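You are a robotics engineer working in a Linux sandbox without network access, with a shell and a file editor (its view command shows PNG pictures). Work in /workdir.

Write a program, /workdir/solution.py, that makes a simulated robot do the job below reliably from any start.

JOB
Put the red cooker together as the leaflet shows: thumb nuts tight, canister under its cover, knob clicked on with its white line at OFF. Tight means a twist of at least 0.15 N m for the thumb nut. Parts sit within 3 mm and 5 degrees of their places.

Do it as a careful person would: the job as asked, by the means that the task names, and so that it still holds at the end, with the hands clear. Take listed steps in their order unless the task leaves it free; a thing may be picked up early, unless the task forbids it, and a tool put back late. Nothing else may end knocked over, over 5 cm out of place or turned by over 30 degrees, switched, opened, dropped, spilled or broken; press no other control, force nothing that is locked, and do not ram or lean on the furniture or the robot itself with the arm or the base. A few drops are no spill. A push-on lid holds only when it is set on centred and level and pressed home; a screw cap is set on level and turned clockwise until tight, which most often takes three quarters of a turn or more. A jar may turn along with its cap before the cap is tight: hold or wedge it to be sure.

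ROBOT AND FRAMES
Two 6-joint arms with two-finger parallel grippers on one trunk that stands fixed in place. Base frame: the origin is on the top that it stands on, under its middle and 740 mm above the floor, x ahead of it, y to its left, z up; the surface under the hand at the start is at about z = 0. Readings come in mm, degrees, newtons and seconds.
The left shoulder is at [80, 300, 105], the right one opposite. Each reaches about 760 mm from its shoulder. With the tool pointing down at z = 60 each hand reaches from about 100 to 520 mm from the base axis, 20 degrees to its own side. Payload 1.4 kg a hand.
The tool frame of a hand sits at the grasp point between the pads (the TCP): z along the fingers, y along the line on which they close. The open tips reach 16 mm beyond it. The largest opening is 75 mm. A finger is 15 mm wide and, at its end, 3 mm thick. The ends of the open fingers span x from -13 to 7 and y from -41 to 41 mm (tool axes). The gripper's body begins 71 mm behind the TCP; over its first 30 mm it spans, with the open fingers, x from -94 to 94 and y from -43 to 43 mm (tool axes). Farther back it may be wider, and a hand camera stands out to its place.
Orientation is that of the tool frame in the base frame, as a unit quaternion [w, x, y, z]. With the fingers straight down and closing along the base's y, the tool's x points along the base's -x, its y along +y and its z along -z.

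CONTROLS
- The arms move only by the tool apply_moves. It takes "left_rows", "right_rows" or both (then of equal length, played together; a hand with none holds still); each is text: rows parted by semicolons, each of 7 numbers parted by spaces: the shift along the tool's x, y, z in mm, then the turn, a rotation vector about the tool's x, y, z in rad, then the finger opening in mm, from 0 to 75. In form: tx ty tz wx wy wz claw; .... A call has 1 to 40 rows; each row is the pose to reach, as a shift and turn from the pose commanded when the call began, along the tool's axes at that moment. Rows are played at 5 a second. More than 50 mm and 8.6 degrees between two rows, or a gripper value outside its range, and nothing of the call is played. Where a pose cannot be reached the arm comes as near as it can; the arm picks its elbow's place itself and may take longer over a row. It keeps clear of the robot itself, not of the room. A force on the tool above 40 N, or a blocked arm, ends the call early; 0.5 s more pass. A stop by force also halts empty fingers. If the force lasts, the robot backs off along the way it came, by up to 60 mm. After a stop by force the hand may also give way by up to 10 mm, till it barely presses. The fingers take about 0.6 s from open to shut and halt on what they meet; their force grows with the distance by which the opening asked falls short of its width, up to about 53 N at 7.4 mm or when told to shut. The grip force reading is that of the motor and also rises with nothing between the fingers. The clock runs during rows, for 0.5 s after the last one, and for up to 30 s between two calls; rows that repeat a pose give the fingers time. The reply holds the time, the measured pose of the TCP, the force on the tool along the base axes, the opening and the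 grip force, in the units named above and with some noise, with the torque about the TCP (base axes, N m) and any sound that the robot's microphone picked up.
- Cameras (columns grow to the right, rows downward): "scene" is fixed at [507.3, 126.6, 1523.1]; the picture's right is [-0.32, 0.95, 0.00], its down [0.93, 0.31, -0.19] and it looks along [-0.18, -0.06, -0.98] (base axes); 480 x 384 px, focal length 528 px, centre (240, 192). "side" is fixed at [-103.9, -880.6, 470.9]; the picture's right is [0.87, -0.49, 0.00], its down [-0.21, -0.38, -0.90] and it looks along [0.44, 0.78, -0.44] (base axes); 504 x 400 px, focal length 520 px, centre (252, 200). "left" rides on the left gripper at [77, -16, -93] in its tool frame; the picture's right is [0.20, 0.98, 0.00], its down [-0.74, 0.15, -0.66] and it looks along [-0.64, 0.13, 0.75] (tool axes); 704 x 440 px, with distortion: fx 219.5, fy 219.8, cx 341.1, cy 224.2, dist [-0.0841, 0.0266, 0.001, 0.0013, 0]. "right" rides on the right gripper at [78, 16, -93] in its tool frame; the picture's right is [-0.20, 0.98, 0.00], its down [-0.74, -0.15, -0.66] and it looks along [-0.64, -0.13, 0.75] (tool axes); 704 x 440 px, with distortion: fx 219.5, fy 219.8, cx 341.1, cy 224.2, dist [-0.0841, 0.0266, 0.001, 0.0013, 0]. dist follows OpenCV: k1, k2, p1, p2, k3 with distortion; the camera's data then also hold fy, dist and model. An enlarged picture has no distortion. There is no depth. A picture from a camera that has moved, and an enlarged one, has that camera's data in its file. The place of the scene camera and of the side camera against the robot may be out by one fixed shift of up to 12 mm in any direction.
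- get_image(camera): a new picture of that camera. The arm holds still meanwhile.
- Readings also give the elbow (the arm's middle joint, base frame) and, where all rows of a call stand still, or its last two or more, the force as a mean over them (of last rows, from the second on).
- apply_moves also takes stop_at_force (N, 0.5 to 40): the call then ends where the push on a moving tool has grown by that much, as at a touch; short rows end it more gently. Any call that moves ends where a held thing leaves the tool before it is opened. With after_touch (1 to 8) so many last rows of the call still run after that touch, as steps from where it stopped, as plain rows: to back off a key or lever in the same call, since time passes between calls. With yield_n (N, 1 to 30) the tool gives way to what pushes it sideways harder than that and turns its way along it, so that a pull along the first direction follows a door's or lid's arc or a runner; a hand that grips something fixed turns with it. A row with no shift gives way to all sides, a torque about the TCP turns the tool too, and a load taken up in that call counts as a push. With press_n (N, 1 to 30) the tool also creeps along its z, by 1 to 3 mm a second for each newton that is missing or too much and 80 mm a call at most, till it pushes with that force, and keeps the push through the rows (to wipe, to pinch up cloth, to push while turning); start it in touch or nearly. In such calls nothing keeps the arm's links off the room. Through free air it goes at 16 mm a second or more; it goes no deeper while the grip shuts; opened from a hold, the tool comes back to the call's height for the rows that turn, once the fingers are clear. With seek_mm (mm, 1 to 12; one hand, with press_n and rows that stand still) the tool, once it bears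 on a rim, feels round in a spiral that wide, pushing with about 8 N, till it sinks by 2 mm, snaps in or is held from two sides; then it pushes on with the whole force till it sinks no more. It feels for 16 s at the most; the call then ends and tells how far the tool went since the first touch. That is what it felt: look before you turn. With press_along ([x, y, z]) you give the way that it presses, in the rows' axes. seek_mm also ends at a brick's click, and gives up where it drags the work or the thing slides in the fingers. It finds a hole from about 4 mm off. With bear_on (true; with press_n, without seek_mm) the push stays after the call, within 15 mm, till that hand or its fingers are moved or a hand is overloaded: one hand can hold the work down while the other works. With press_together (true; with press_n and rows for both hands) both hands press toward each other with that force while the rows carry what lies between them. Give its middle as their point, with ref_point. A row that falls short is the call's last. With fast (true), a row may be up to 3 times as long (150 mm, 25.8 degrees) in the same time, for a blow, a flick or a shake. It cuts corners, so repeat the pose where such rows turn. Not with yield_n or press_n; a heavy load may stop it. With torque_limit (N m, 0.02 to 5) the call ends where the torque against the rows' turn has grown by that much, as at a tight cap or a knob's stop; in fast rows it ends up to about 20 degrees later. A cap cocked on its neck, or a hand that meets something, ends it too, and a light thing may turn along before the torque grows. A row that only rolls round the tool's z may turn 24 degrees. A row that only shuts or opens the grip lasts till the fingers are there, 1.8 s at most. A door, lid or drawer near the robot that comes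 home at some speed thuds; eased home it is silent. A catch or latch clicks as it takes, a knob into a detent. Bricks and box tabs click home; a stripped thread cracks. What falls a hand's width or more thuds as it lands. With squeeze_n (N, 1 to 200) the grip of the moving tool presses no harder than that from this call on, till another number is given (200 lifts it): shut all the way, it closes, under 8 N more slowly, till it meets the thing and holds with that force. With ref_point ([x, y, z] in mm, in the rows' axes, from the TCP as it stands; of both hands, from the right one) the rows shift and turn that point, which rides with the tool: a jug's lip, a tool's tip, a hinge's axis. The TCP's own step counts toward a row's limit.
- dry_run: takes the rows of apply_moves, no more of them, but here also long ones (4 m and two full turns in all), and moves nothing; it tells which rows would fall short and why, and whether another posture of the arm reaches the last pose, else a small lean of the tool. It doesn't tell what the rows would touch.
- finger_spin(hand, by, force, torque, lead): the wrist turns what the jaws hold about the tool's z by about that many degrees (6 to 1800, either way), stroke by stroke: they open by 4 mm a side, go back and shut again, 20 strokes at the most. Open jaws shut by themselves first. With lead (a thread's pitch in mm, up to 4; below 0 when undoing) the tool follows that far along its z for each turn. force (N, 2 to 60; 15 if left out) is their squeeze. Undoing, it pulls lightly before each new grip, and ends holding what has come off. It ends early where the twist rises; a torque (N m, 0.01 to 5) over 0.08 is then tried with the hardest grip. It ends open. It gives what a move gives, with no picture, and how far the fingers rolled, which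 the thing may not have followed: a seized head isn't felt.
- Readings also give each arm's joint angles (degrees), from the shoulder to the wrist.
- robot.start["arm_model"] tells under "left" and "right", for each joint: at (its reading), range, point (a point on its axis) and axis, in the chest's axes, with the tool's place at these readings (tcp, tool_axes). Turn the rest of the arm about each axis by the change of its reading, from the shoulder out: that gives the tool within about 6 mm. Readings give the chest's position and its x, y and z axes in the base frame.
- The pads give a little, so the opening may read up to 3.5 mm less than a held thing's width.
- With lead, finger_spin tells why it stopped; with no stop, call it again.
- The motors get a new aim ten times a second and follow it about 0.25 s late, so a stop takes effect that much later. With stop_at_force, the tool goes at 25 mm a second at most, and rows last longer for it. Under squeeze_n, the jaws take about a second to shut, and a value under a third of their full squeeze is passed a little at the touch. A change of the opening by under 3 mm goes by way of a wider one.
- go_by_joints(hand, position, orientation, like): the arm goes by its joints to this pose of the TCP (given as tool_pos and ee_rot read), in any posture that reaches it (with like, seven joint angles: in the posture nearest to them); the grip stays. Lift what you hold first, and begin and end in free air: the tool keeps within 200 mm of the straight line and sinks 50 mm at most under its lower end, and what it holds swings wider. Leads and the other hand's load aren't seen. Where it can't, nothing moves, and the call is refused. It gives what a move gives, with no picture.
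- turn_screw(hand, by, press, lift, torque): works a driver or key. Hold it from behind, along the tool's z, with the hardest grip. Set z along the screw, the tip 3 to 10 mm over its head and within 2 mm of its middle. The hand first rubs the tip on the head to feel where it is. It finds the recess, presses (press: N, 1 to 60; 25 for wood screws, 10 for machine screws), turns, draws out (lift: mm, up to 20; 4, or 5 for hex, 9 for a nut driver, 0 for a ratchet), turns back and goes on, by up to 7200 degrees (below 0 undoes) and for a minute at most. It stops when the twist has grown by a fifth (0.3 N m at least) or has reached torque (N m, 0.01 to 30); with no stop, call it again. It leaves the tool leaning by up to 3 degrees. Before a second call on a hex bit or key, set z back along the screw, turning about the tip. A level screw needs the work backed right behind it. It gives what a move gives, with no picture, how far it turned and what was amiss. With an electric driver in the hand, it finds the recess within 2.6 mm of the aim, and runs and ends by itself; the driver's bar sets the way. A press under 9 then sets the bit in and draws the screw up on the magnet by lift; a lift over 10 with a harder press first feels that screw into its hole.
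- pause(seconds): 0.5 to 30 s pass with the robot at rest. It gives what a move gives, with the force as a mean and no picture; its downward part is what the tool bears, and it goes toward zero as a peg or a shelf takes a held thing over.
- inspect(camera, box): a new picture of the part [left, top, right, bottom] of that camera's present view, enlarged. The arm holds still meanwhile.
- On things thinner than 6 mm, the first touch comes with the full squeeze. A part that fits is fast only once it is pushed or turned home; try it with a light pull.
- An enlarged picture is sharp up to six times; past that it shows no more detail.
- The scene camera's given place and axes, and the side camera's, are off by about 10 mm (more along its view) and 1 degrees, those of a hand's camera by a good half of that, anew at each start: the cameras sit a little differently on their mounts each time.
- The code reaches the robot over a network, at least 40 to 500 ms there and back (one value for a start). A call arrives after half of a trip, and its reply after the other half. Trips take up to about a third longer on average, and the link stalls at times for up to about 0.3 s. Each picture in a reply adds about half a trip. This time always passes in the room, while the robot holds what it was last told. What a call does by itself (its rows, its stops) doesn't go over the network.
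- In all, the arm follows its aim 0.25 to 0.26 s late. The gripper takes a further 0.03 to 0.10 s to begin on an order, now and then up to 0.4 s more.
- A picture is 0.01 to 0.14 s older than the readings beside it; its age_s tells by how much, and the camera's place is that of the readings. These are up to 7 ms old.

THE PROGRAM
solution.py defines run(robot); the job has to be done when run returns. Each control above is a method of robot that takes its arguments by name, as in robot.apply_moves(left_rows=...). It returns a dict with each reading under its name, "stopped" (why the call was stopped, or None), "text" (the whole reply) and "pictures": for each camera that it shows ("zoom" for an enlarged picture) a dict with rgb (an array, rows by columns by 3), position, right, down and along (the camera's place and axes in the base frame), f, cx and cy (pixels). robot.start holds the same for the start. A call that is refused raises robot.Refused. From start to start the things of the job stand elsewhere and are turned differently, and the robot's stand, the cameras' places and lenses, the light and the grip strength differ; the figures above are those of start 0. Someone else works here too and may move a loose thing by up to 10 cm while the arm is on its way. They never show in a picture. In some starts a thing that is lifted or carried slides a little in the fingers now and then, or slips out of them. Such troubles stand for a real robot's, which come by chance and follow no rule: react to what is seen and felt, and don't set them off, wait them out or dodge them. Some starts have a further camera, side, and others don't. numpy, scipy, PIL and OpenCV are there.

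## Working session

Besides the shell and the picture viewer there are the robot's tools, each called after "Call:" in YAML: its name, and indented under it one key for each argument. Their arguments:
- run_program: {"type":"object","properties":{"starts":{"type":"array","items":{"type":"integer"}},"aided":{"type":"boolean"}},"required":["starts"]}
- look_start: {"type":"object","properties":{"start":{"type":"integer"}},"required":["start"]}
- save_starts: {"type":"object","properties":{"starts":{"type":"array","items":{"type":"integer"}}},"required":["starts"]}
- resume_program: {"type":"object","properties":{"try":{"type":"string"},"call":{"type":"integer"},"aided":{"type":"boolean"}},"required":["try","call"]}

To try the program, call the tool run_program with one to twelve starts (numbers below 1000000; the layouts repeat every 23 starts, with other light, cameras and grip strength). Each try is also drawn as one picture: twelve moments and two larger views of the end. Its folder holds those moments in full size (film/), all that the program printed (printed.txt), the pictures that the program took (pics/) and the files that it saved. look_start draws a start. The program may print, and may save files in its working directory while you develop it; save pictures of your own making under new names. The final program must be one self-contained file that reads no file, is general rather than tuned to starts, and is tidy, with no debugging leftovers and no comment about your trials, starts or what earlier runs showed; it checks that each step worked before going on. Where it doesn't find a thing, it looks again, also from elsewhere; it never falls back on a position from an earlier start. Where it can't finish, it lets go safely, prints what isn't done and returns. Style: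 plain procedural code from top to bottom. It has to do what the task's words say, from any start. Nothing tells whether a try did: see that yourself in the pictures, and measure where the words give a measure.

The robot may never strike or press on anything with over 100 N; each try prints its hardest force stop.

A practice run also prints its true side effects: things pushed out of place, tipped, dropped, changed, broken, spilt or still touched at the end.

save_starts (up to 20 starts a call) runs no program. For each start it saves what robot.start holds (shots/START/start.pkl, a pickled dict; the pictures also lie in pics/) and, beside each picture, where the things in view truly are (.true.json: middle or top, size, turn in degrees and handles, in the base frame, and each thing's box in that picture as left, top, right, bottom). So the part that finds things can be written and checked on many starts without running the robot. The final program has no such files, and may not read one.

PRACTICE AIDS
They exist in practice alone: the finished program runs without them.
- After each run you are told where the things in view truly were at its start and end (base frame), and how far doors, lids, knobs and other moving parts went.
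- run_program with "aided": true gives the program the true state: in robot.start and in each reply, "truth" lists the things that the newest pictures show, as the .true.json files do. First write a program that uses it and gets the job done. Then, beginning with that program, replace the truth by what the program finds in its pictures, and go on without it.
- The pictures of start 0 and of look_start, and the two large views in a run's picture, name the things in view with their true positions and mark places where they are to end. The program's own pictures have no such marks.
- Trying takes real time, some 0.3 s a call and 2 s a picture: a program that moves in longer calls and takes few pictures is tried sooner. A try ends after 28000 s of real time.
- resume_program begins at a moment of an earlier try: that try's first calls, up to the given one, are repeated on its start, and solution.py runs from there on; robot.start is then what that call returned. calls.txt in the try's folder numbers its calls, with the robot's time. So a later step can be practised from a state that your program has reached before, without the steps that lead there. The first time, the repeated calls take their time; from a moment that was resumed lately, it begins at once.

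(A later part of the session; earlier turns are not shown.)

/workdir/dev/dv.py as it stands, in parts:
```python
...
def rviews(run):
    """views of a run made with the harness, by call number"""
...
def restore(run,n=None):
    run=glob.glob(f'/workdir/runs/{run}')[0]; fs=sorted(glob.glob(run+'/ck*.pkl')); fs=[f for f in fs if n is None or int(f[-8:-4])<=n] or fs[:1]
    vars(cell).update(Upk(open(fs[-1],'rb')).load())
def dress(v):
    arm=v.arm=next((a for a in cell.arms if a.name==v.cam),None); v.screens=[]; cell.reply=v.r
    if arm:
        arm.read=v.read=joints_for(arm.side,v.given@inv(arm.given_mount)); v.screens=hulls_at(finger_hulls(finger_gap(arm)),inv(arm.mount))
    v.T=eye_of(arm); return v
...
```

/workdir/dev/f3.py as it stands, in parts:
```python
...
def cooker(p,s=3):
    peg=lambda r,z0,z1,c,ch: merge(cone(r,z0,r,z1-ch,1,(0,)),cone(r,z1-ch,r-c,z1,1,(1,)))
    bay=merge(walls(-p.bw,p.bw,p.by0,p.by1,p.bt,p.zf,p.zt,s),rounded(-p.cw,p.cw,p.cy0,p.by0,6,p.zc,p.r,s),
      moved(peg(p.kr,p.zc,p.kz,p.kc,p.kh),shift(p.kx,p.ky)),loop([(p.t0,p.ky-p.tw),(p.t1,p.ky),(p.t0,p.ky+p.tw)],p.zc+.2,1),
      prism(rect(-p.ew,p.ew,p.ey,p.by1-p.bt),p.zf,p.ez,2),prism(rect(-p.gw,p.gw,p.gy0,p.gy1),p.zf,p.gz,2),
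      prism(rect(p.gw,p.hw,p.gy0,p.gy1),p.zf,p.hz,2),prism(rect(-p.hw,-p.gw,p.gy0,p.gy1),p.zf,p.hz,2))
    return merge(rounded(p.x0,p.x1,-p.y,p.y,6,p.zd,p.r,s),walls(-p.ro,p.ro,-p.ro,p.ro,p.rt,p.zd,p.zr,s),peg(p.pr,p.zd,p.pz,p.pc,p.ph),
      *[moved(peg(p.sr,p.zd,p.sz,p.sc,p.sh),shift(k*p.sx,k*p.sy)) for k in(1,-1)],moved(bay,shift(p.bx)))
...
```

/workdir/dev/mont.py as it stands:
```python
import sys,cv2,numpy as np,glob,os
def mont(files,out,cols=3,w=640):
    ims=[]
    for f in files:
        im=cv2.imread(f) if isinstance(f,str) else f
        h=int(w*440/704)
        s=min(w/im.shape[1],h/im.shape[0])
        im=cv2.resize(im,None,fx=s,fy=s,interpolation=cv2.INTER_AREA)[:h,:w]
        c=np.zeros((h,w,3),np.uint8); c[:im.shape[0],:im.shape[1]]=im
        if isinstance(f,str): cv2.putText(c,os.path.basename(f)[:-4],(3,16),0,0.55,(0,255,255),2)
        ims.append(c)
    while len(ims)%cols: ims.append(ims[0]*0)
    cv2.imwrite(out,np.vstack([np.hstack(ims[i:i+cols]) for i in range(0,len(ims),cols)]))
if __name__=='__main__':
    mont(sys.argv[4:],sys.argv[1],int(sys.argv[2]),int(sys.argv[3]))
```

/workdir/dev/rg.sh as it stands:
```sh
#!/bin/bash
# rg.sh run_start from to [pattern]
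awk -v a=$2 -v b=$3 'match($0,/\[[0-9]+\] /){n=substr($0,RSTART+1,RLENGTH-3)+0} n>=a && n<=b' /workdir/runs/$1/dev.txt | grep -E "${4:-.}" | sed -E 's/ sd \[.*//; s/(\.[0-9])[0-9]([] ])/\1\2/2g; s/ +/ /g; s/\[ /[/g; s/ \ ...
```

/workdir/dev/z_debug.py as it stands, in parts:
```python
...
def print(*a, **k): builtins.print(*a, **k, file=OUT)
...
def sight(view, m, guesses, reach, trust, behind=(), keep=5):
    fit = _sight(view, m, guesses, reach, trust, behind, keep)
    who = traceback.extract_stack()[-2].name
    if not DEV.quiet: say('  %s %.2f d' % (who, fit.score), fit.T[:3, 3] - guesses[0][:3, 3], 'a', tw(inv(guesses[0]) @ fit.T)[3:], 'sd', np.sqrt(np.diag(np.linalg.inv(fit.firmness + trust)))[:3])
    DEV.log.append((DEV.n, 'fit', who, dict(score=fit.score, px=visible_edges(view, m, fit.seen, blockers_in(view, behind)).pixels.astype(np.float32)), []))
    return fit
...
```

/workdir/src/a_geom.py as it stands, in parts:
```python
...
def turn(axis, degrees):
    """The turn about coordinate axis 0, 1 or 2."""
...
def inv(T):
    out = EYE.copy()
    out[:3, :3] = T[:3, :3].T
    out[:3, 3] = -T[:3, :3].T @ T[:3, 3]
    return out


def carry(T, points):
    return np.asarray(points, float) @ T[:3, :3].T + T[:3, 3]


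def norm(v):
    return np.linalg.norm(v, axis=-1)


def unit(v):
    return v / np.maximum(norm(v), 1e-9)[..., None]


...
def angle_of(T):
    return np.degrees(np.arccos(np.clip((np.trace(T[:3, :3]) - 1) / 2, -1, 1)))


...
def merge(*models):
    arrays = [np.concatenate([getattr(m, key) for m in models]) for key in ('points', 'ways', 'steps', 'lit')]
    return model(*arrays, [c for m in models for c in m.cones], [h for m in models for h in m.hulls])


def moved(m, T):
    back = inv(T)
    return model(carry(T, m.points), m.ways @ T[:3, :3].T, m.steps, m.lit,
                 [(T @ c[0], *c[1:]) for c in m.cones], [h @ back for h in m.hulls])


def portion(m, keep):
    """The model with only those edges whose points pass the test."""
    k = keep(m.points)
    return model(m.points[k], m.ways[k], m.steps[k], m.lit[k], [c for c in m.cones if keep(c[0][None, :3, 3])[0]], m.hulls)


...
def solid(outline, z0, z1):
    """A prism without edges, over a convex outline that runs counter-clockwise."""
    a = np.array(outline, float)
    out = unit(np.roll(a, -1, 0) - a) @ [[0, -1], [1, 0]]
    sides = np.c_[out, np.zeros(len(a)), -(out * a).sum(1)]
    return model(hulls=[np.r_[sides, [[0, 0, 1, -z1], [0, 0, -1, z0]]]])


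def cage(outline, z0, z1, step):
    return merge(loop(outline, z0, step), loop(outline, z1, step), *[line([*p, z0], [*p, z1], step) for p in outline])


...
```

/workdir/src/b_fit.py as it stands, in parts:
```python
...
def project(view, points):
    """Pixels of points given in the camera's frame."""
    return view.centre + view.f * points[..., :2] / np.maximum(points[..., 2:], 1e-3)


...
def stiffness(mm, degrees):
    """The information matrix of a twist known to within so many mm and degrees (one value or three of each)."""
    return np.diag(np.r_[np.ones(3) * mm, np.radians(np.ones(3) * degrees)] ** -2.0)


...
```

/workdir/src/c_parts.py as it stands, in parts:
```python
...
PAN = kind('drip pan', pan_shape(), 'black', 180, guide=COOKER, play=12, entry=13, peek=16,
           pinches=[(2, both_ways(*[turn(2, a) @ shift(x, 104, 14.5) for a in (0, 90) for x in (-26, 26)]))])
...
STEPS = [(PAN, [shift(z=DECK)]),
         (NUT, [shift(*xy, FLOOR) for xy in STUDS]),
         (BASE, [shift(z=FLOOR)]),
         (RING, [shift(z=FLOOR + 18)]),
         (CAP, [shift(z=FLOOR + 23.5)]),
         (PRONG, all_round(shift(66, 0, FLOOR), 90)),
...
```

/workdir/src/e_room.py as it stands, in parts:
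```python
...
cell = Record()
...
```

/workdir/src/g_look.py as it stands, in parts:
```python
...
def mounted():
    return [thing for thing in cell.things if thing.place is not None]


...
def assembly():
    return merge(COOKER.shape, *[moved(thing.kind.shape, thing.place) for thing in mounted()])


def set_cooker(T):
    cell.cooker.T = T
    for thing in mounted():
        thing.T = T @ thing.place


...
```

```bash
cd /workdir && cat src/i_plan.py dev/z_debug.py dev/dv.py dev/ov.py dev/ed.py
```

```text
# ---------------------------------------------------------------- choosing hands and grips

def wide_gap(kind, T, width):
    """How far the fingers open to get round a part at pose T."""
    return np.minimum(75.0, width + kind.play + (0 if over_cooker(T[:3, 3]) else 9))


def strain(arm, poses, rise):
    """How awkward each tool pose is, together with a straight rise from it. Infinite if out of reach."""
    q = joints_at(arm, np.stack([poses, shift(z=rise) @ poses]))
    spare = leeway(q).min(0) - [0, 0, 6, 0, 0, 2]
    cost = (np.maximum(0, 1 - spare / [10, 10, 30, 10, 10, 20]) ** 2).sum(-1) * 3 + ((q[0, ..., 4] - 90) / 45) ** 2
    for failed in arm.failures:
        cost = cost + 3 * np.exp(-(((poses - failed)[..., :2, :] * [3, 3, 3, 0.03]) ** 2).sum((-1, -2)))
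    return np.where((spare.min(-1) > 1.5) & (poses[..., 2, 2] < -0.3), cost + (poses[..., 2, 1] / 0.3) ** 2, np.inf)


def crowding(arm, T, gap, packed):
    """How tight a tool pose is for the arm. Infinite if it would touch anything."""
    hand = hand_balls(arm.side, gap)
    outer, own = room(arm, joints_at(arm, T), hand, packed, alone=True)
    if outer < -1.5 or own < 0:
        return np.inf
    body = clearance(placed_balls(T, hand[hand[:, 2] < -40]), packed)
    return max(0, 1 - outer / 3) + 2 * max(0, 1 - body / 14) + max(0, 1 - own / 12)


def grip_costs(arm, kind, T, grips, rise, gaps=None, packed=None, sweep=0):
    """For each grip, the cost of holding a part at pose T with it, and the best of the poses that look like T.

    With a sweep, the hand also has to be able to turn the part clockwise by so many of its periods.
    """
    alike = T @ kind.spins
    poses = alike[:, None] @ grips
    costs = strain(arm, poses, rise)
    if packed is not None:
        for spin, grip in zip(*np.nonzero(np.isfinite(costs))):
            costs[spin, grip] += crowding(arm, poses[spin, grip], gaps[grip], packed)
    costs = np.max([np.roll(costs, k, 0) for k in range(sweep + 1)], 0)
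    return costs.min(0), alike[costs.argmin(0)]


def lift_of(kind, T):
    """How far a part has to rise straight to come free."""
    return kind.entry + 10 if kind is PRONG or carry(T, kind.corners)[:, 2].max() > 70 else 12


def ground_under(kind, T):
    """The plane of the table or board on which a part lies."""
    return np.array([[0, 0, 1, 2 - min(carry(T, kind.corners)[:, 2].min(), BOARD)]])


def pick_costs(arm, thing, T, grips, widths):
    kind = thing.kind
    packed = obstacles(without=[thing], extra=hulls_at(kind.shape, T) + [ground_under(kind, T)])
    return grip_costs(arm, kind, T, grips, lift_of(kind, T), wide_gap(kind, T, widths), packed)


def put_costs(arm, thing, T, seated, grips, widths, gone=()):
    """At a seat, the hand must not lean so far that its camera cannot look down on the work."""
    kind = thing.kind
    costs, ends = grip_costs(arm, kind, T, grips, kind.entry + 9 if seated else 12, widths + kind.play,
                             obstacles([thing, *gone], [ground_under(kind, T)]), 3 if seated and kind is NUT else 0)
    return np.where(seated & (grips[:, 2, 0] < -0.6), np.inf, costs), ends


def tipping(kind, costs):
    """For each grip, the least cost of putting a part down with the hand leaning as for a nearby grip, and that grip."""
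    tips = abs(LEANS[:, None] - LEANS)
    table = costs.reshape(-1, 1, len(LEANS)) + np.where(tips <= kind.tip, (tips / 12) ** 2, np.inf)
    return table.min(-1).ravel(), (table.argmin(-1) + len(LEANS) * np.arange(len(table))[:, None]).ravel()


def plan_carry(thing, start, end, seated):
    """The best arm and grip to take a thing from start to end in one go."""
    kind, plans = thing.kind, [Record(cost=np.inf)]
    for arm in cell.arms:
        picks, puts = [grip_costs(arm, kind, T, kind.grips, 0)[0] for T in (start, end)]
        to_pick = np.isfinite(picks + (puts if seated else tipping(kind, puts)[0]))
        to_put = to_pick if seated else np.isfinite(puts + tipping(kind, picks)[0])
        if to_pick.any():
            starts = np.array([start] * len(picks))
            picks[to_pick], starts[to_pick] = pick_costs(arm, thing, start, kind.grips[to_pick], kind.widths[to_pick])
            puts[to_put] = put_costs(arm, thing, end, seated, kind.grips[to_put], kind.widths[to_put])[0]
            puts, leans = (puts, range(len(puts))) if seated else tipping(kind, puts)
            costs = picks + puts + kind.dislike
            k = costs.argmin()
            plans.append(Record(cost=costs[k], thing=thing, arm=arm, start=starts[k], end=end, seated=seated, seat=None,
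                                grip=kind.grips[k], width=kind.widths[k], tipped=kind.grips[leans[k]] @ inv(kind.grips[k])))
    return min(plans, key=lambda plan: plan.cost)


def free_spots(thing, rest):
    """Poses at which a thing can lie in this way on the table or a board, where these were seen to be bare."""
    kind, spots = thing.kind, []
    packed = obstacles(without=[thing])
    reach = np.r_[np.ptp(carry(rest, kind.corners), axis=0)[:2] / 2 + 12, 0]
    patch = np.stack(np.meshgrid(*[np.linspace(-r, r, int(r / 4) + 1) for r in reach]), -1).reshape(-1, 3)
    for x in range(130, 521, 30):
        for y in middle_of(cell.cooker)[1] + np.arange(-510, 511, 30):
            for yaw in range(0, kind.period if tilt_of(rest) < 1 else 360, 45):
                T = shift(x, y) @ turn(2, yaw)
                balls = np.c_[carry(shift(z=12) @ T, patch), np.full(len(patch), 10)]
                if cell.bare[plan_index(balls)].all() and clearance(balls, packed) > 0:
                    spots.append(shift(z=BOARD / 2) @ T @ rest)
    return spots


def plan_relay(thing, goal, rest):
    """The best way to lay a thing on a free spot from where either hand can take it on.

    From upright it goes on to the goal, and from its side to upright.
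    """
    kind, grips, widths, upright = thing.kind, thing.kind.grips, thing.kind.widths, tilt_of(rest) < 1
    picks = np.array([pick_costs(arm, thing, thing.T, grips, widths)[0] for arm in cell.arms]) + kind.dislike
    if upright:
        onward = np.array([put_costs(arm, thing, goal, True, grips, widths)[0] for arm in cell.arms]) + kind.dislike
    else:
        onward = np.where(grips[:, 2, 2] < -0.45, 0, np.inf)
    best, spots, hopes = Record(cost=np.inf), free_spots(thing, rest), []
    for T in spots:
        there = np.array([grip_costs(arm, kind, T, grips, 15)[0] for arm in cell.arms])
        hopes.append((picks + [tipping(kind, c)[0] for c in there]).min() + (there + onward).min()
                     + norm(T[:3, 3] - thing.T[:3, 3]) / 1000)
    for rank, k in enumerate(np.argsort(hopes)[:30]):
        if hopes[k] + 0.1 * rank + 0.3 >= best.cost:
            break
        plan = plan_carry(thing, thing.T, spots[k], False)
        if plan.cost < best.cost:
            plan.cost += (np.array([pick_costs(arm, thing, spots[k], grips, widths)[0] for arm in cell.arms]) + onward).min()
            best = min(best, plan, key=lambda p: p.cost)
    best.cost += 2 if upright else 12
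    return best


def plan_prongs(seats):
    """The first move of the cheapest series that fills the sockets. A prong may go from socket to socket."""
    holders = [holder_of(PRONG, seat) for seat in seats] + loose(PRONG)
    poses = [thing.T if thing else cell.cooker.T @ seats[k] for k, thing in enumerate(holders)]
    things = [thing or make_thing(PRONG, T) for thing, T in zip(holders, poses)]
    picks = [[pick_costs(arm, thing, thing.T, PRONG.grips, PRONG.widths)[0] for arm in cell.arms] for thing in things]
    puts = [[put_costs(arm, thing, thing.T, True, PRONG.grips, PRONG.widths, loose(PRONG))[0] for arm in cell.arms]
            for thing in things[:4]]
    moves = (np.array(picks)[:, None] + puts + PRONG.dislike).min((2, 3)) + 2
    queue, done = [(0.0, [bool(thing) for thing in holders], [])], set()
    best = (sum(queue[0][1][:4]), 0.0, [])
    while queue:
        cost, filled, series = heapq.heappop(queue)
        best = max(best, (sum(filled[:4]), -cost, series))
        if tuple(filled) not in done:
            done.add(tuple(filled))
            for a, b in np.argwhere(np.isfinite(moves)).tolist():
                in_the_way = [k for k in np.flatnonzero(filled) if norm(middle_of(things[k]) - middle_of(things[b])) < 50]
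                if filled[a] and not filled[b] and set(in_the_way) <= {a}:
                    after = [(full and k != a) or k == b for k, full in enumerate(filled)]
                    heapq.heappush(queue, (cost + moves[a, b], after, series + [(a, b)]))
    if not best[2]:
        return Record(cost=np.inf)
    a, b = best[2][0]
    plan = plan_carry(holders[a], poses[a], poses[b], True)
    plan.seat = seats[b]
    return plan


def plan_step(kind, seats):
    """The next move that brings a loose part to an empty seat, or nearer to it. One that is already at a seat goes first."""
    pairs = [(thing, seat) for thing in loose(kind) for seat in seats if not holder_of(kind, seat)]
    begun = [(thing, seat) for thing, seat in pairs if (off_seat(kind, thing.T, seat) < [11, 30, 7]).all()]
    plans = [plan_prongs(seats)] if kind is PRONG and not begun else []
    for thing, seat in [] if plans else begun or pairs:
        end = cell.cooker.T @ seat
        plans.append(plan_carry(thing, shift(z=max(0, (thing.T - end)[2, 3])) @ end if begun else thing.T, end, True))
        plans[-1].seat = seat
    for rest, worth in zip(kind.rests, (3, 20)):
        if not begun and min(plan.cost for plan in plans) > (20 if kind is PRONG else worth):
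            plans.append(plan_relay(pairs[0][0], cell.cooker.T @ pairs[0][1], rest))
    return min(plans, key=lambda plan: plan.cost)


# ================= dev harness
import pickle, os, io, time, json, traceback, glob
np.set_printoptions(precision=2, suppress=True, linewidth=200)
KN = {'red cooker': COOKER, 'drip pan': PAN, 'thumb nut': NUT, 'burner base': BASE, 'flame ring': RING, 'burner cap': CAP, 'pot prong': PRONG,
      'control knob': KNOB, 'blue gas canister': CANISTER, 'canister cover': COVER}
KINDS_ = {k.name: k for k in KN.values()}
DEV = Record(log=[], n=0, truth=[], t0=time.time(), ck={}, overlay=True, quiet=False)
def tpose(t):
    k = KN[t['name']]; x, y, z = t['centre']
    if k is COOKER: return shift(x, y) @ turn(2, t['yaw']) @ shift(-46.3)
    return shift(x, y, z) @ turn(2, t['yaw']) @ shift(*-k.middle)
class Pk(pickle.Pickler):
    def persistent_id(self, o):
        if isinstance(o, Record) and hasattr(o, 'paint') and KINDS_.get(o.name) is o: return o.name
        if isinstance(o, Spy): return 'robot'
class Upk(pickle.Unpickler):
    def persistent_load(self, i): return KINDS_.get(i)
import builtins
OUT = io.StringIO()
def print(*a, **k): builtins.print(*a, **k, file=OUT)
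def say(*a): print('[%d]' % DEV.n, *a)
class Spy:
    def __init__(s, r): s.r = r; s.start = r.start; s.Refused = r.Refused; s.keep('start', {}, r.start)
    def keep(s, name, kw, r):
        d = {k: v for k, v in r.items() if k != 'pictures'}
        d['pictures'] = {c: {k: v for k, v in p.items() if k != 'rgb'} for c, p in r.get('pictures', {}).items()}
        if r.get('truth'):
            DEV.truth = r['truth']
        DEV.log.append((DEV.n, name, kw, d, [(a.aim.copy(), a.sag.copy()) for a in getattr(cell, 'arms', [])]))
        if name != 'start':
            odd = [l for l in r.get('text', '').split('\n') if l and not l.startswith(('time_s', 'left_', 'right_', 'chest', 'left joints', 'right joints', 'stops so far'))]
            if (odd or r.get('stopped')) and name != 'inspect': say('!!', name, r.get('stopped'), ' / '.join(odd)[:300])
    def __getattr__(s, name):
        def f(**kw):
            DEV.n += 1
            try: r = getattr(s.r, name)(**kw)
            except s.Refused as e:
                say('REFUSED', name, e); DEV.log.append((DEV.n, name, kw, dict(refused=str(e)), [])); raise
            s.keep(name, kw, r); return r
        return f
def tw(T): return to_twist(T) * [1, 1, 1, 57.3, 57.3, 57.3]
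_sight = sight
def sight(view, m, guesses, reach, trust, behind=(), keep=5):
    fit = _sight(view, m, guesses, reach, trust, behind, keep)
    who = traceback.extract_stack()[-2].name
    if not DEV.quiet: say('  %s %.2f d' % (who, fit.score), fit.T[:3, 3] - guesses[0][:3, 3], 'a', tw(inv(guesses[0]) @ fit.T)[3:], 'sd', np.sqrt(np.diag(np.linalg.inv(fit.firmness + trust)))[:3])
    DEV.log.append((DEV.n, 'fit', who, dict(score=fit.score, px=visible_edges(view, m, fit.seen, blockers_in(view, behind)).pixels.astype(np.float32)), []))
    return fit
def traced(name):
    f = globals()[name]
    def g(*a, **k):
        if name == 'plan_step':
            b = io.BytesIO(); Pk(b).dump(vars(cell)); open('ck%04d.pkl' % DEV.n, 'wb').write(b.getvalue())
        r = f(*a, **k)
        if name == 'plan_step' and r.cost < 1e9:
            say('PLAN %s %s cost %.1f' % (a[0].name, r.arm.name, r.cost), 'from', r.start[:3, 3], 'tilt %.0f' % tilt_of(r.start), 'to', r.end[:3, 3], 'seated', r.seated, 'lean %.0f' % np.degrees(np.arcsin(-r.grip[2, 0])), 'w', r.width, 't=%.0f cpu=%.0f' % (time.time() - DEV.t0, time.process_time()))
        if name == 'adjust': say('adjust', cell.cooker.T[:2, 3], '%.1f' % yaw_of(cell.cooker.T), *[np.r_[x.offsets, x.drift].round(1) for x in cell.arms], tw(inv(cell.given_scene) @ cell.scene))
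        if name == 'set_gap' and not DEV.quiet: say('  gap', a[1], '->', finger_gap(a[0]), cell.reply[a[0].name + '_grasp_force'])
        if name == 'sink': say('  sink left %.1f' % r, cell.reply[a[0].name + '_force'], (tool(a[0]) - a[1])[:2, 3])
        if name == 'swoop': say('  swoop', tw(inv(a[1]) @ tool(a[0])))
        if name == 'off_seat' and r[0] < 25: say('  off_seat', r, tw(inv(cell.cooker.T @ a[2]) @ a[1]), [(t['centre'], t['yaw'], t['tilt']) for t in DEV.truth if KN.get(t['name']) is a[0] and norm(t['centre'] - a[1][:3, 3]) < 40])
        if name == 'stroke_range': say('  strokes', r)
        if name == 'twist_on' and DEV.ck.get('tw') != DEV.n: DEV.ck['tw'] = DEV.n; print('%.2f' % r, end=' ')
        if name in ('insert', 'set_down'):
            say('TRUE', [(t['centre'], t['yaw'], t['tilt'], {k: v for k, v in t.items() if k not in ('name', 'centre', 'yaw', 'tilt', 'size', 'foot_top_z')}) for t in DEV.truth if KN.get(t['name']) is a[0].thing.kind or t['name'] == 'red cooker'])
        return r
    globals()[name] = g
for _n in ('plan_step', 'adjust', 'set_gap', 'insert', 'set_down', 'sink', 'swoop', 'off_seat', 'stroke_range', 'twist_on'): traced(_n)
_fc = follow_cooker
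def follow_cooker():
    if not DEV.ck.get('mos') and not RESUME:
        DEV.ck['mos'] = 1
        for r in range(5):
            for c in range(5): cell.robot.inspect(camera='scene', box=[95 * c, 76 * r, 95 * c + 100, 76 * r + 80])
    _fc()
_search = search
def search(arm, kinds, on_cooker=False):
    n = len(cell.things); _search(arm, kinds, on_cooker)
    def err(th):
        ts = [t for t in DEV.truth if KN.get(t['name']) is th.kind]
        if not ts: return '?'
        t = min(ts, key=lambda t: norm(t['centre'] - middle_of(th)))
        return '%.0f' % norm(t['centre'] - middle_of(th)) + ('/y%.0f' % wrap(yaw_of(th.T) - t['yaw'], th.kind.period) if th.kind.period > ROUND else '') + ('/t%.0f:%.0f' % (tilt_of(th.T), t['tilt']) if max(t['tilt'], tilt_of(th.T)) > 4 else '')
    say('SEARCH', arm and arm.name, ' '.join(t.kind.name.split()[-1] + ' ' + err(t) for t in cell.things[n:]), '| missing', [k.name for k in kinds if missing(k)])
class Setback(Exception):
    def __init__(s, text): say('SETBACK', text); super().__init__(text); DEV.ck['sb'] = DEV.ck.get('sb', 0) + 1; assert DEV.ck['sb'] < 7, 'too many setbacks'
_run = run
def run(robot):
    try:
        if RESUME:
            DEV.n = RESUME[1]
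            vars(cell).update(Upk(open('/workdir/runs/%s/ck%04d.pkl' % tuple(RESUME), 'rb')).load()); cell.robot = Spy(robot)
            globals().update(wake=lambda r: None, get_ready=lambda: None)
            if 'experiment' in globals(): return experiment()
        _run(Spy(robot))
    except Exception:
        print(traceback.format_exc())
    finally:
        say('END t=%.0f cpu=%.0f' % (time.time() - DEV.t0, time.process_time()))
        open('dev.txt', 'w').write(OUT.getvalue())
        pickle.dump(DEV.log, open('log.pkl', 'wb'))
import pickle,glob,sys,os
os.environ.setdefault('OPENBLAS_NUM_THREADS','1')
for _f in sorted(glob.glob('/workdir/src/[a-y]_*.py')): exec(compile(open(_f).read(),_f,'exec'))
from mont import mont
np.set_printoptions(precision=2,suppress=True,linewidth=200)
def draw(view,m,T,blockers=(),im=None,col=(0,255,0),s=2):
    if im is None: im=cv2.resize((255*(view.rgb[...,::-1]/255.)**0.7).astype(np.uint8),None,fx=s,fy=s,interpolation=cv2.INTER_CUBIC)
    e=visible_edges(view,m,T,blockers)
    for p in e.pixels: cv2.circle(im,tuple(np.round(((p+.5)*s-.5)*4).astype(int).tolist()),5,col,-1,cv2.LINE_AA,2)
    return im
def load(run): return pickle.load(open(f'/workdir/runs/{run}/log.pkl','rb'))
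def truth_pose(L,name,k=0):
    t=[t for t in L[0][2]['truth'] if t['name']==name][k]
    return shift(*t['centre'][:2],t['centre'][2]-t['size'][2]/2 if name!='red cooker' else 0)@turn(2,t['yaw'])
def zooms(L):
    out=[];last=None
    for i,(n,k,r) in enumerate(L):
        if 'left_tool_pos' in r: last=r
        if n=='inspect':
            v=make_view(r['pictures']['zoom']); v.cam=k['camera']; v.r=last; v.i=i; v.box=k['box']; out.append(v)
    return out
def toolpose(r,h):
    q=r[h+'_ee_rot']; T=shift(*r[h+'_tool_pos']); T[:3,:3]=Rotation.from_quat([*q[1:],q[0]]).as_matrix(); return T
def ortho(view,T,x0,x1,y0,y1,z,s=4,grid=10):
    X,Y=np.meshgrid(np.arange(x0,x1,1/s),np.arange(y1,y0,-1/s))
    px=project(view,carry(T,np.stack([X,Y,X*0+z],-1))).astype(np.float32)
    im=cv2.remap((255*(view.rgb[...,::-1]/255.)**0.7).astype(np.uint8),px,None,cv2.INTER_CUBIC); o=im.copy()
    for x in range(int(np.ceil(x0/grid))*grid,int(x1),grid):
        u=int((x-x0)*s); cv2.line(o,(u,0),(u,9999),(255,255,0),1)
    for y in range(int(np.ceil(y0/grid))*grid,int(y1),grid):
        v=int((y1-y)*s); cv2.line(o,(0,v),(9999,v),(255,255,0),1)
    im=cv2.addWeighted(im,.75,o,.25,0)
    for x in range(int(np.ceil(x0/grid/2))*grid*2,int(x1),grid*2): cv2.putText(im,str(x),(int((x-x0)*s)-8,12),0,.4,(0,255,255),1)
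    for y in range(int(np.ceil(y0/grid/2))*grid*2,int(y1),grid*2): cv2.putText(im,str(y),(0,int((y1-y)*s)+4),0,.4,(0,255,255),1)
    return im

def rviews(run):
    """views of a run made with the harness, by call number"""
    run=glob.glob(f'/workdir/runs/{run}')[0]; L=pickle.load(open(run+'/log.pkl','rb'))
    Z=sorted(glob.glob(run+'/pics/*zoom.png'),key=lambda s:int(s.split('/')[-1].split('_')[0])); C=[e[0] for e in L if e[1]=='inspect' and 'refused' not in e[3]]; Z=dict(zip(C,Z[-len(C):]))
    out={}; last=None
    for e in L:
        if 'left_tool_pos' in e[3]: last=e[3]
        if e[1]=='inspect' and e[0] in Z:
            v=make_view(dict(e[3]['pictures']['zoom'],rgb=cv2.imread(Z[e[0]])[...,::-1])); v.cam=e[2]['camera']; v.r=last; v.state=e[4]; v.n=e[0]; v.given=v.T; v.who=[x[2] for x in L if x[0]==e[0] and x[1]=='fit']; out[e[0]]=v
    return L,out
class Upk(pickle.Unpickler):
    def persistent_load(self,i): return next((k for k in globals().values() if isinstance(k,Record) and getattr(k,'name',0)==i and hasattr(k,'paint')),None)
def restore(run,n=None):
    run=glob.glob(f'/workdir/runs/{run}')[0]; fs=sorted(glob.glob(run+'/ck*.pkl')); fs=[f for f in fs if n is None or int(f[-8:-4])<=n] or fs[:1]
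    vars(cell).update(Upk(open(fs[-1],'rb')).load())
def dress(v):
    arm=v.arm=next((a for a in cell.arms if a.name==v.cam),None); v.screens=[]; cell.reply=v.r
    if arm:
        arm.read=v.read=joints_for(arm.side,v.given@inv(arm.given_mount)); v.screens=hulls_at(finger_hulls(finger_gap(arm)),inv(arm.mount))
    v.T=eye_of(arm); return v
def tw(T): return to_twist(T)*[1,1,1,57.3,57.3,57.3]

def mosaic(run):
    """the 25 scene tiles of a run as one view (cached)"""
    run=os.path.basename(glob.glob(f'/workdir/runs/{run}')[0]); f=f'/workdir/tmp/mos_{run}.pkl'
    if os.path.exists(f): return pickle.load(open(f,'rb'))
    L=pickle.load(open(f'/workdir/runs/{run}/log.pkl','rb')); lens=L[0][3]['pictures']['scene']
    Z=sorted(glob.glob(f'/workdir/runs/{run}/pics/*zoom.png'),key=lambda s:int(s.split('/')[-1].split('_')[0]))
    im=np.zeros((1843,2304,3),np.uint8)
    I=[e for e in L if e[1]=='inspect']; k0=[e[2]['box'] for e in I].index([0,0,100,80])
    for z,e in list(zip(Z,I))[k0:k0+25]:
        p=e[3]['pictures']['zoom']; s=4.8*lens['f']/p['f']
        M=np.array([[s,0,lens['cx']*4.8-.5-s*(p['cx']-.5)],[0,s,lens['cy']*4.8-.5-s*(p['cy']-.5)]])
        cv2.warpAffine(cv2.imread(z)[...,::-1].copy(),M,(2304,1843),im,cv2.INTER_NEAREST,cv2.BORDER_TRANSPARENT)
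    out=dict(lens,rgb=im,f=4.8*lens['f'],cx=4.8*lens['cx'],cy=4.8*lens['cy']),L[0][3],[e[3] for e in L if e[0]<I[k0][0] and 'left_tool_pos' in e[3]][-1]
    pickle.dump(out,open(f,'wb')); return out
import sys,pickle,cv2,glob,numpy as np
from mont import mont
# ov.py cols width run:call,call ...
ims=[]
for spec in sys.argv[3:]:
    run,calls=spec.split(':'); run=glob.glob(f'/workdir/runs/{run}')[0]
    L=pickle.load(open(run+'/log.pkl','rb'))
    for n in calls.split(','):
        plain=n.endswith('p'); n=int(n.rstrip('p'))
        Z=sorted(glob.glob(run+'/pics/*zoom.png'),key=lambda s:int(s.split('/')[-1].split('_')[0])); C=[e[0] for e in L if e[1]=='inspect' and 'refused' not in e[3]]; Z=Z[-len(C):]; f=[z for z,c in zip(Z,C) if c==n]
        if not f: print('no',n); continue
        im=cv2.resize((255*(cv2.imread(f[0])/255.)**.7).astype(np.uint8),None,fx=2,fy=2,interpolation=cv2.INTER_CUBIC)
        fits=[e for e in L if e[0]==n and e[1]=='fit']
        last={e[2]:e for e in fits}
        for e,c in zip([] if plain else last.values(),((0,255,0),(255,255,0),(0,255,255),(255,0,255))):
            for p in e[3]['px']: cv2.circle(im,tuple(np.round(((p+.5)*2-.5)*4).astype(int).tolist()),6,c,-1,cv2.LINE_AA,2)
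        cv2.putText(im,'%s:%d '%(run.split('start')[-1],n)+' '.join('%s %.2f'%(e[2],e[3]['score']) for e in last.values()),(5,34),0,1.2,(0,255,255),3); ims.append(im)
mont(ims,'/workdir/tmp/a.png',int(sys.argv[1]),int(sys.argv[2]))
import glob
def _p(p): return glob.glob('/workdir/src/'+p+'_*.py')[0] if len(p)==1 else p
def sub(p,a,b):
    p=_p(p); s=open(p).read(); assert a in s,(p,a); open(p,'w').write(s.replace(a,b))
def between(p,a,b,new):
    p=_p(p); s=open(p).read(); i=s.index(a); j=s.index(b,i) if b else len(s); open(p,'w').write(s[:i]+new+s[j:])
def func(new):
    """replace the top-level function that new begins with"""
    import re
    name=re.match(r'def (\w+)',new.lstrip()).group(1)
    for p in glob.glob('/workdir/src/*.py'):
        s=open(p).read(); m=re.search(r'^def '+name+r'\(.*?(?=\n\n\n\S|\n*\Z)',s,re.S|re.M)
        if m: open(p,'w').write(s[:m.start()]+new.strip()+s[m.end():]); return
    raise KeyError(name)
def drop(name):
    import re
    for p in glob.glob('/workdir/src/*.py'):
        s=open(p).read(); m=re.search(r'^def '+name+r'\(.*?(\n\n\n(?=\S)|\Z)',s,re.S|re.M)
        if m: open(p,'w').write((s[:m.start()]+s[m.end():]).rstrip()+'\n'); return
    raise KeyError(name)
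```

```bash
cd /workdir && dev/rg.sh 022_start2 226 293 | cut -c1-230; cd dev && python3 ov.py 3 640 '022_start2:237,237p,249,257' '022_start12:308' '022_start13:319'; nproc; free -g
```

```text
[230] sink left 0.2 [5.8, 4.1, 8.4] [0.85 -0.2]
[231] look_at_cooker 0.65 d [1.0 -1. 0.0] a [-0.1 -0.0 -0.2]
[232] look_in_hand 0.66 d [0.5 1.1 -0.4] a [0.0 0.5 1.6]
[232] look_in_hand 0.61 d [0.3 -0.4 0.1] a [-0.0 -0.2 -0.0]
[232] off_seat [1.42 -1.0 0.7] [-0.3 1.6 -1.1 0.7 -0.0 0.1] [([407.0, 69.0, 89.0], 2.0, 1)]
[233] gap 68.0 -> 68.0 0.0
[236] look_at_cooker 0.70 d [-0.0 0.2 -0.5] a [0.1 0.1 0.2]
[237] sits 0.57 d [0.4 0.8 0.6] a [0.4 0.0 0.0]
[237] sits 0.72 d [1.7 4.6 0.1] a [3.7 -1.5 -2.2]
[237] off_seat [3.09 1.0 4.6] [1.8 4.5 0.1 3.7 -1.5 -2.2] [([408.0, 69.0, 89.0], 1.0, 0)]
[237] SETBACK the pot prong does not sit in its place
Setback: the pot prong does not sit in its place.
[239] gap 76.0 -> 75.0 0.0
[242] follow_cooker 0.54 d [4.5 -1.2 -1.5] a [0.1 0.2 -0.]
[242] follow_cooker 0.54 d [4.5 -1.2 -1.5] a [0.0 0.2 20.]
[243] SEARCH None | missing []
[244] SEARCH None | missing []
[244] off_seat [95.84 -0.7 87.9] [-70.0 68.0 -1.6 4.4 2.2 87.7] [([408.0, 69.0, 89.0], 1.0, 0)]
[244] off_seat [2.56 -0.7 4.9] [2.0 4.0 -1.6 4.2 -1.3 -2.2] [([408.0, 69.0, 89.0], 1.0, 0)]
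[244] off_seat [92.82 -0.7 92.3] [-61.9 -68.0 -1.6 2.2 -4.4 -92.1] [([408.0, 69.0, 89.0], 1.0, 0)]
[244] off_seat [264.78 -59.2 91.6] [234.1 -123.7 -59.2 -0. -0. -91.6] [([222.0, -234.0, 34.0], -180.0, 0)]
[244] off_seat [355.03 -59.2 178.3] [-189.7 -300.1 -59.2 0. 0. 178.3] [([222.0, -234.0, 34.0], -180.0, 0)]
[244] off_seat [386.44 -59.2 88.3] [-366.1 123.7 -59.2 0. 0. 88.3] [([222.0, -234.0, 34.0], -180.0, 0)]
[244] off_seat [223.63 -59.1 91.5] [187.2 -122.3 -59.1 -0. -0. -91.5] [([222.0, -187.0, 34.0], -180.0, 0)]
[244] off_seat [315.56 -59.1 178.4] [-188.3 -253.2 -59.1 0. 0. 178.5] [([222.0, -187.0, 34.0], -180.0, 0)]
[244] off_seat [341.85 -59.1 88.4] [-319.2 122.3 -59.1 0. 0. 88.5] [([222.0, -187.0, 34.0], -180.0, 0)]
[244] PLAN pot prong left cost 0.4 from [407.86 70.7 63.] tilt 0 to [407.8 70.7 63.] seated True lean 20 w 5.9 t=563 cpu=133
[246] look_at_cooker 0.73 d [2.5 0.4 -0.7] a [0.1 -0.0 0.0]
[247] look_at 0.66 d [6.4 2.8 -3.7] a [0.8 -1.3 -0.6]
[247] off_seat [3.9 -2.43 1.7] [3.9 2.3 -3.0 0.9 -1.2 -0.7] [([408.0, 69.0, 89.0], 1.0, 0)]
[248] look_at_cooker 0.74 d [-0.0 -0.0 -0.0] a [-0.0 -0.0 -0.0]
[249] sits 0.60 d [0.1 0.3 -0.4] a [0.2 0.3 0.0]
[249] sits 0.67 d [4.4 2.7 -3.1] a [1.3 -1.5 -0.8]
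[249] off_seat [0.35 -0.3 0.4] [0.1 0.3 -0.4 0.2 0.3 0.0] [([408.0, 69.0, 89.0], 1.0, 0)]
[249] off_seat [266.23 -59.2 91.6] [234.1 -126.6 -59.2 -0. -0. -91.6] [([222.0, -234.0, 34.0], -180.0, 0)]
[249] off_seat [387.46 -59.2 88.3] [-366.1 126.6 -59.2 0. 0. 88.3] [([222.0, -234.0, 34.0], -180.0, 0)]
[249] off_seat [225.29 -59.1 91.5] [187.2 -125.2 -59.1 -0. -0. -91.5] [([222.0, -187.0, 34.0], -180.0, 0)]
[249] off_seat [342.97 -59.1 88.4] [-319.2 125.2 -59.1 0. 0. 88.4] [([222.0, -187.0, 34.0], -180.0, 0)]
[249] PLAN pot prong left cost 0.1 from [278.57 68.3 63.] tilt 0 to [343.2 135.6 63.] seated True lean 10 w 5.9 t=573 cpu=136
[251] look_at_cooker 0.66 d [-2.2 -1.8 -0.6] a [-0.2 -0.1 -0.1]
[252] look_at 0.48 d [2.3 1.5 -3.6] a [0.0 -0.6 0.2]
[252] off_seat [90.32 -3.3 90.2] [-64.4 63.5 -3.6 0.5 -0.4 90.2] [([276.0, 66.0, 89.0], -179.0, 0)]
[257] look_at 0.63 d [-0.8 -0.4 2.3] a [-0.1 0.6 -0.3]
[263] sink left -0.3 [1.2, -0.6, 2.2] [0.42 0.1]
[264] gap 0 -> 5.6 49.8
[266] look_in_hand 0.37 d [-8.8 0.0 -2.2] a [-0.2 -6.3 1.8]
[266] look_in_hand 0.20 d [-0.2 0.4 -0.1] a [-0.3 0.1 -0.0]
[268] look_at_cooker 0.64 d [0.6 0.9 -1.0] a [0.2 0.4 -0.0]
[269] look_in_hand 0.47 d [-0.3 3.8 -0.9] a [-0.0 -1.6 -0.6]
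[269] look_in_hand 0.41 d [0.1 0.5 -0.3] a [0.0 0.1 -0.5]
[269] look_at_seat 0.84 d [0.0 0.1 -0.] a [0. 0. 0.]
[273] look_at_cooker 0.63 d [-1.0 0.2 -2.7] a [0.3 -0.2 0.0]
[274] look_in_hand 0.47 d [-0.9 -0.5 -0.0] a [0.4 -0.9 -1.1]
[274] look_in_hand 0.44 d [-0.3 -0.1 0.0] a [0.2 0.0 -0.4]
[274] look_at_seat 0.79 d [-0.4 -0.3 0.0] a [-0. -0. 0.]
[275] !! apply_moves stopped in row 9 (left hand): the force on the tool passed its limit at 42 N (the readings are from after the stop); the commanded pose is now the me
[275] SETBACK the left arm was held up
Setback: the left arm was held up.
[280] look_in_hand 0.42 d [0.4 -1.7 -0.5] a [0.9 7.3 -0.2]
[280] look_in_hand 0.24 d [0.0 -0.3 -0.0] a [0.1 0.0 0.0]
[285] sink left 28.0 [2.2, 0.0, 17.1] [2.15 0.1]
[286] gap 17.9 -> 17.8 0.0
[287] TRUE [([343.0, 21.0, 42.0], -89.0, 0, {}), ([222.0, -187.0, 34.0], -180.0, 0, {}), ([222.0, -234.0, 34.0], -180.0, 0, {}), ([433.0, 317.0, 34.0], 179.0, 0, {}), ([4
[288] gap 83.0 -> 75.0 0.1
[292] follow_cooker 0.56 d [6.9 -0.4 -0.9] a [0.7 0.7 0.0]
[292] follow_cooker 0.56 d [6.9 -0.4 -0.9] a [0.6 0.8 20.0]
[293] SEARCH None | missing []
2
               total        used        free      shared  buff/cache   available
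Mem:               3           0           3           0           0           3
Swap:              0           0           0
```

View /workdir/tmp/a.png

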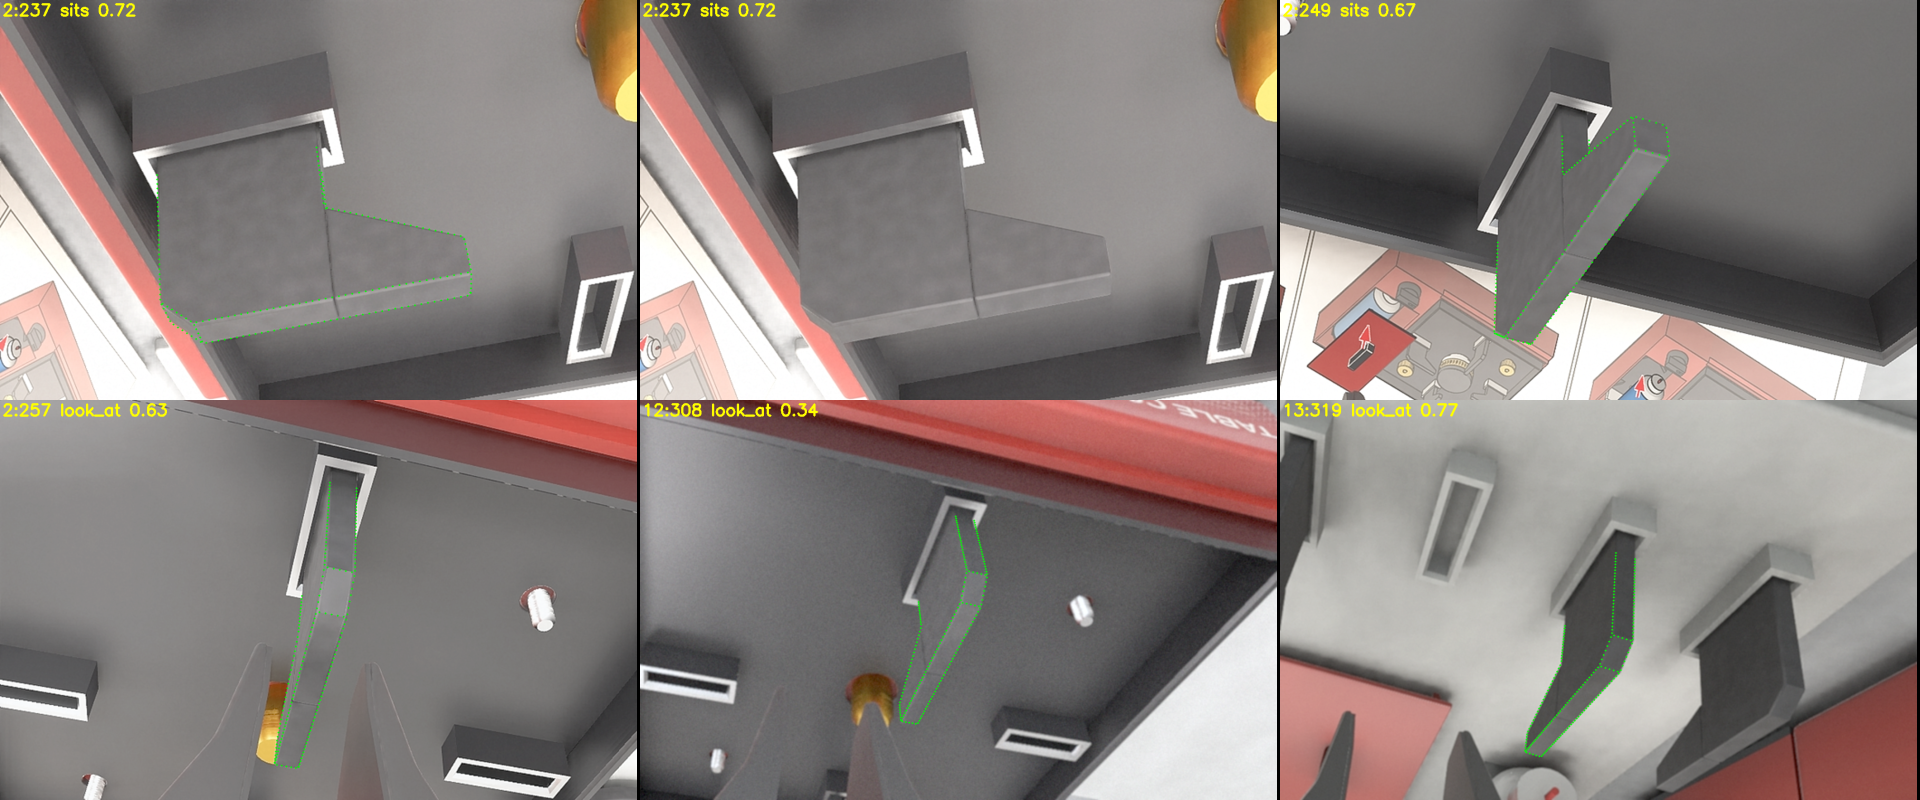

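```bash
cd /workdir/dev && cat > p1.py <<'E'
from dv import *
def shape(t,d,seam=False):
    def ins(o):
        o=np.array(o,float); e=unit(np.roll(o,-1,0)-o)@[[0,-1],[1,0]]; p=np.roll(e,1,0)
        return o-d*(e+p)/(1+(e*p).sum(1))[:,None]
    o=ins([(-2,0),(26,0),(28,2),(28,46),(22,52),(-28,52),(-28,44),(-4,31),(-4,2)])
    h=merge(solid([o[0],o[1],o[2],o[3],o[4],(o[7][0],o[4][1]),o[8]],-t,t),solid([o[6],o[7],(o[7][0],o[4][1]),o[5]],-t,t))
    return moved(merge(h,cage(o,-t,t,1.2)),turn(0,90))
cases=[]
for run in ['022_start2','022_start6','022_start12','022_start13']:
    L,V=rviews(run)
    for n,v in V.items():
        if 'sits' in v.who and n-1 in V:
            restore(run,n)
            if not any(t.kind is PAN for t in mounted()): continue
            u=dress(V[n-1]); m=portion(assembly(),in_pan)
            f=sight(u,m,[cell.cooker.T],8,stiffness(5,1)); set_cooker(f.T); dress(v)
            px=[e for e in L if e[0]==n and e[1]=='fit'][0][3]['px'].mean(0)
            seats=[cell.cooker.T@s for s in STEPS[5][1]]
            ds=[norm(project(v,carry(inv(v.T)@s,[0,0,38]))-px) for s in seats]
            if min(ds)>60: continue
            cases.append((run,n,v,seats[np.argmin(ds)]))
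print(len(cases))
for t,d in [(2.95,0),(2.95,.3),(2.7,0),(2.7,.3),(2.7,.5),(2.5,.3),(2.5,.5),(2.5,.7)]:
    m=portion(shape(t,d),lambda p:p[:,2]>14); R=[]
    for run,n,v,T in cases:
        h=sight(v,m,[T],1,stiffness(1,.5),keep=0); a=sight(v,m,[T],3,stiffness(5,6),keep=1)
        c=[0,0,38]; ray=unit(carry(T,c)-v.T[:3,3])
        R.append((h.score,a.score,(carry(a.T,c)-carry(T,c))@ray,angle_of(inv(T)@a.T)))
    R=np.array(R); print(t,d,R.mean(0),np.median(R,0),R.min(0)[:2])
E
python3 p1.py
```

```text
21
2.95 0 [0.58 0.62 2.25 1.54] [0.61 0.67 1.79 1.43] [0.02 0.04]
2.95 0.3 [0.59 0.61 0.26 1.07] [ 0.62  0.67 -0.19  0.89] [0.01 0.04]
2.7 0 [ 0.55  0.59 -0.    2.12] [0.58 0.62 0.3  1.46] [0.02 0.04]
2.7 0.3 [ 0.56  0.59 -2.44  1.83] [ 0.57  0.62 -2.25  1.67] [0.01 0.04]
2.7 0.5 [ 0.55  0.59 -4.    1.78] [ 0.57  0.62 -3.54  1.47] [0.01 0.04]
2.5 0.3 [ 0.5   0.53 -3.51  1.51] [ 0.52  0.57 -2.95  1.09] [0.01 0.04]
2.5 0.5 [ 0.47  0.53 -5.12  1.47] [ 0.5   0.57 -4.95  1.18] [0.01 0.04]
2.5 0.7 [ 0.44  0.53 -7.39  1.49] [ 0.47  0.56 -6.8   1.08] [0.01 0.04]
```

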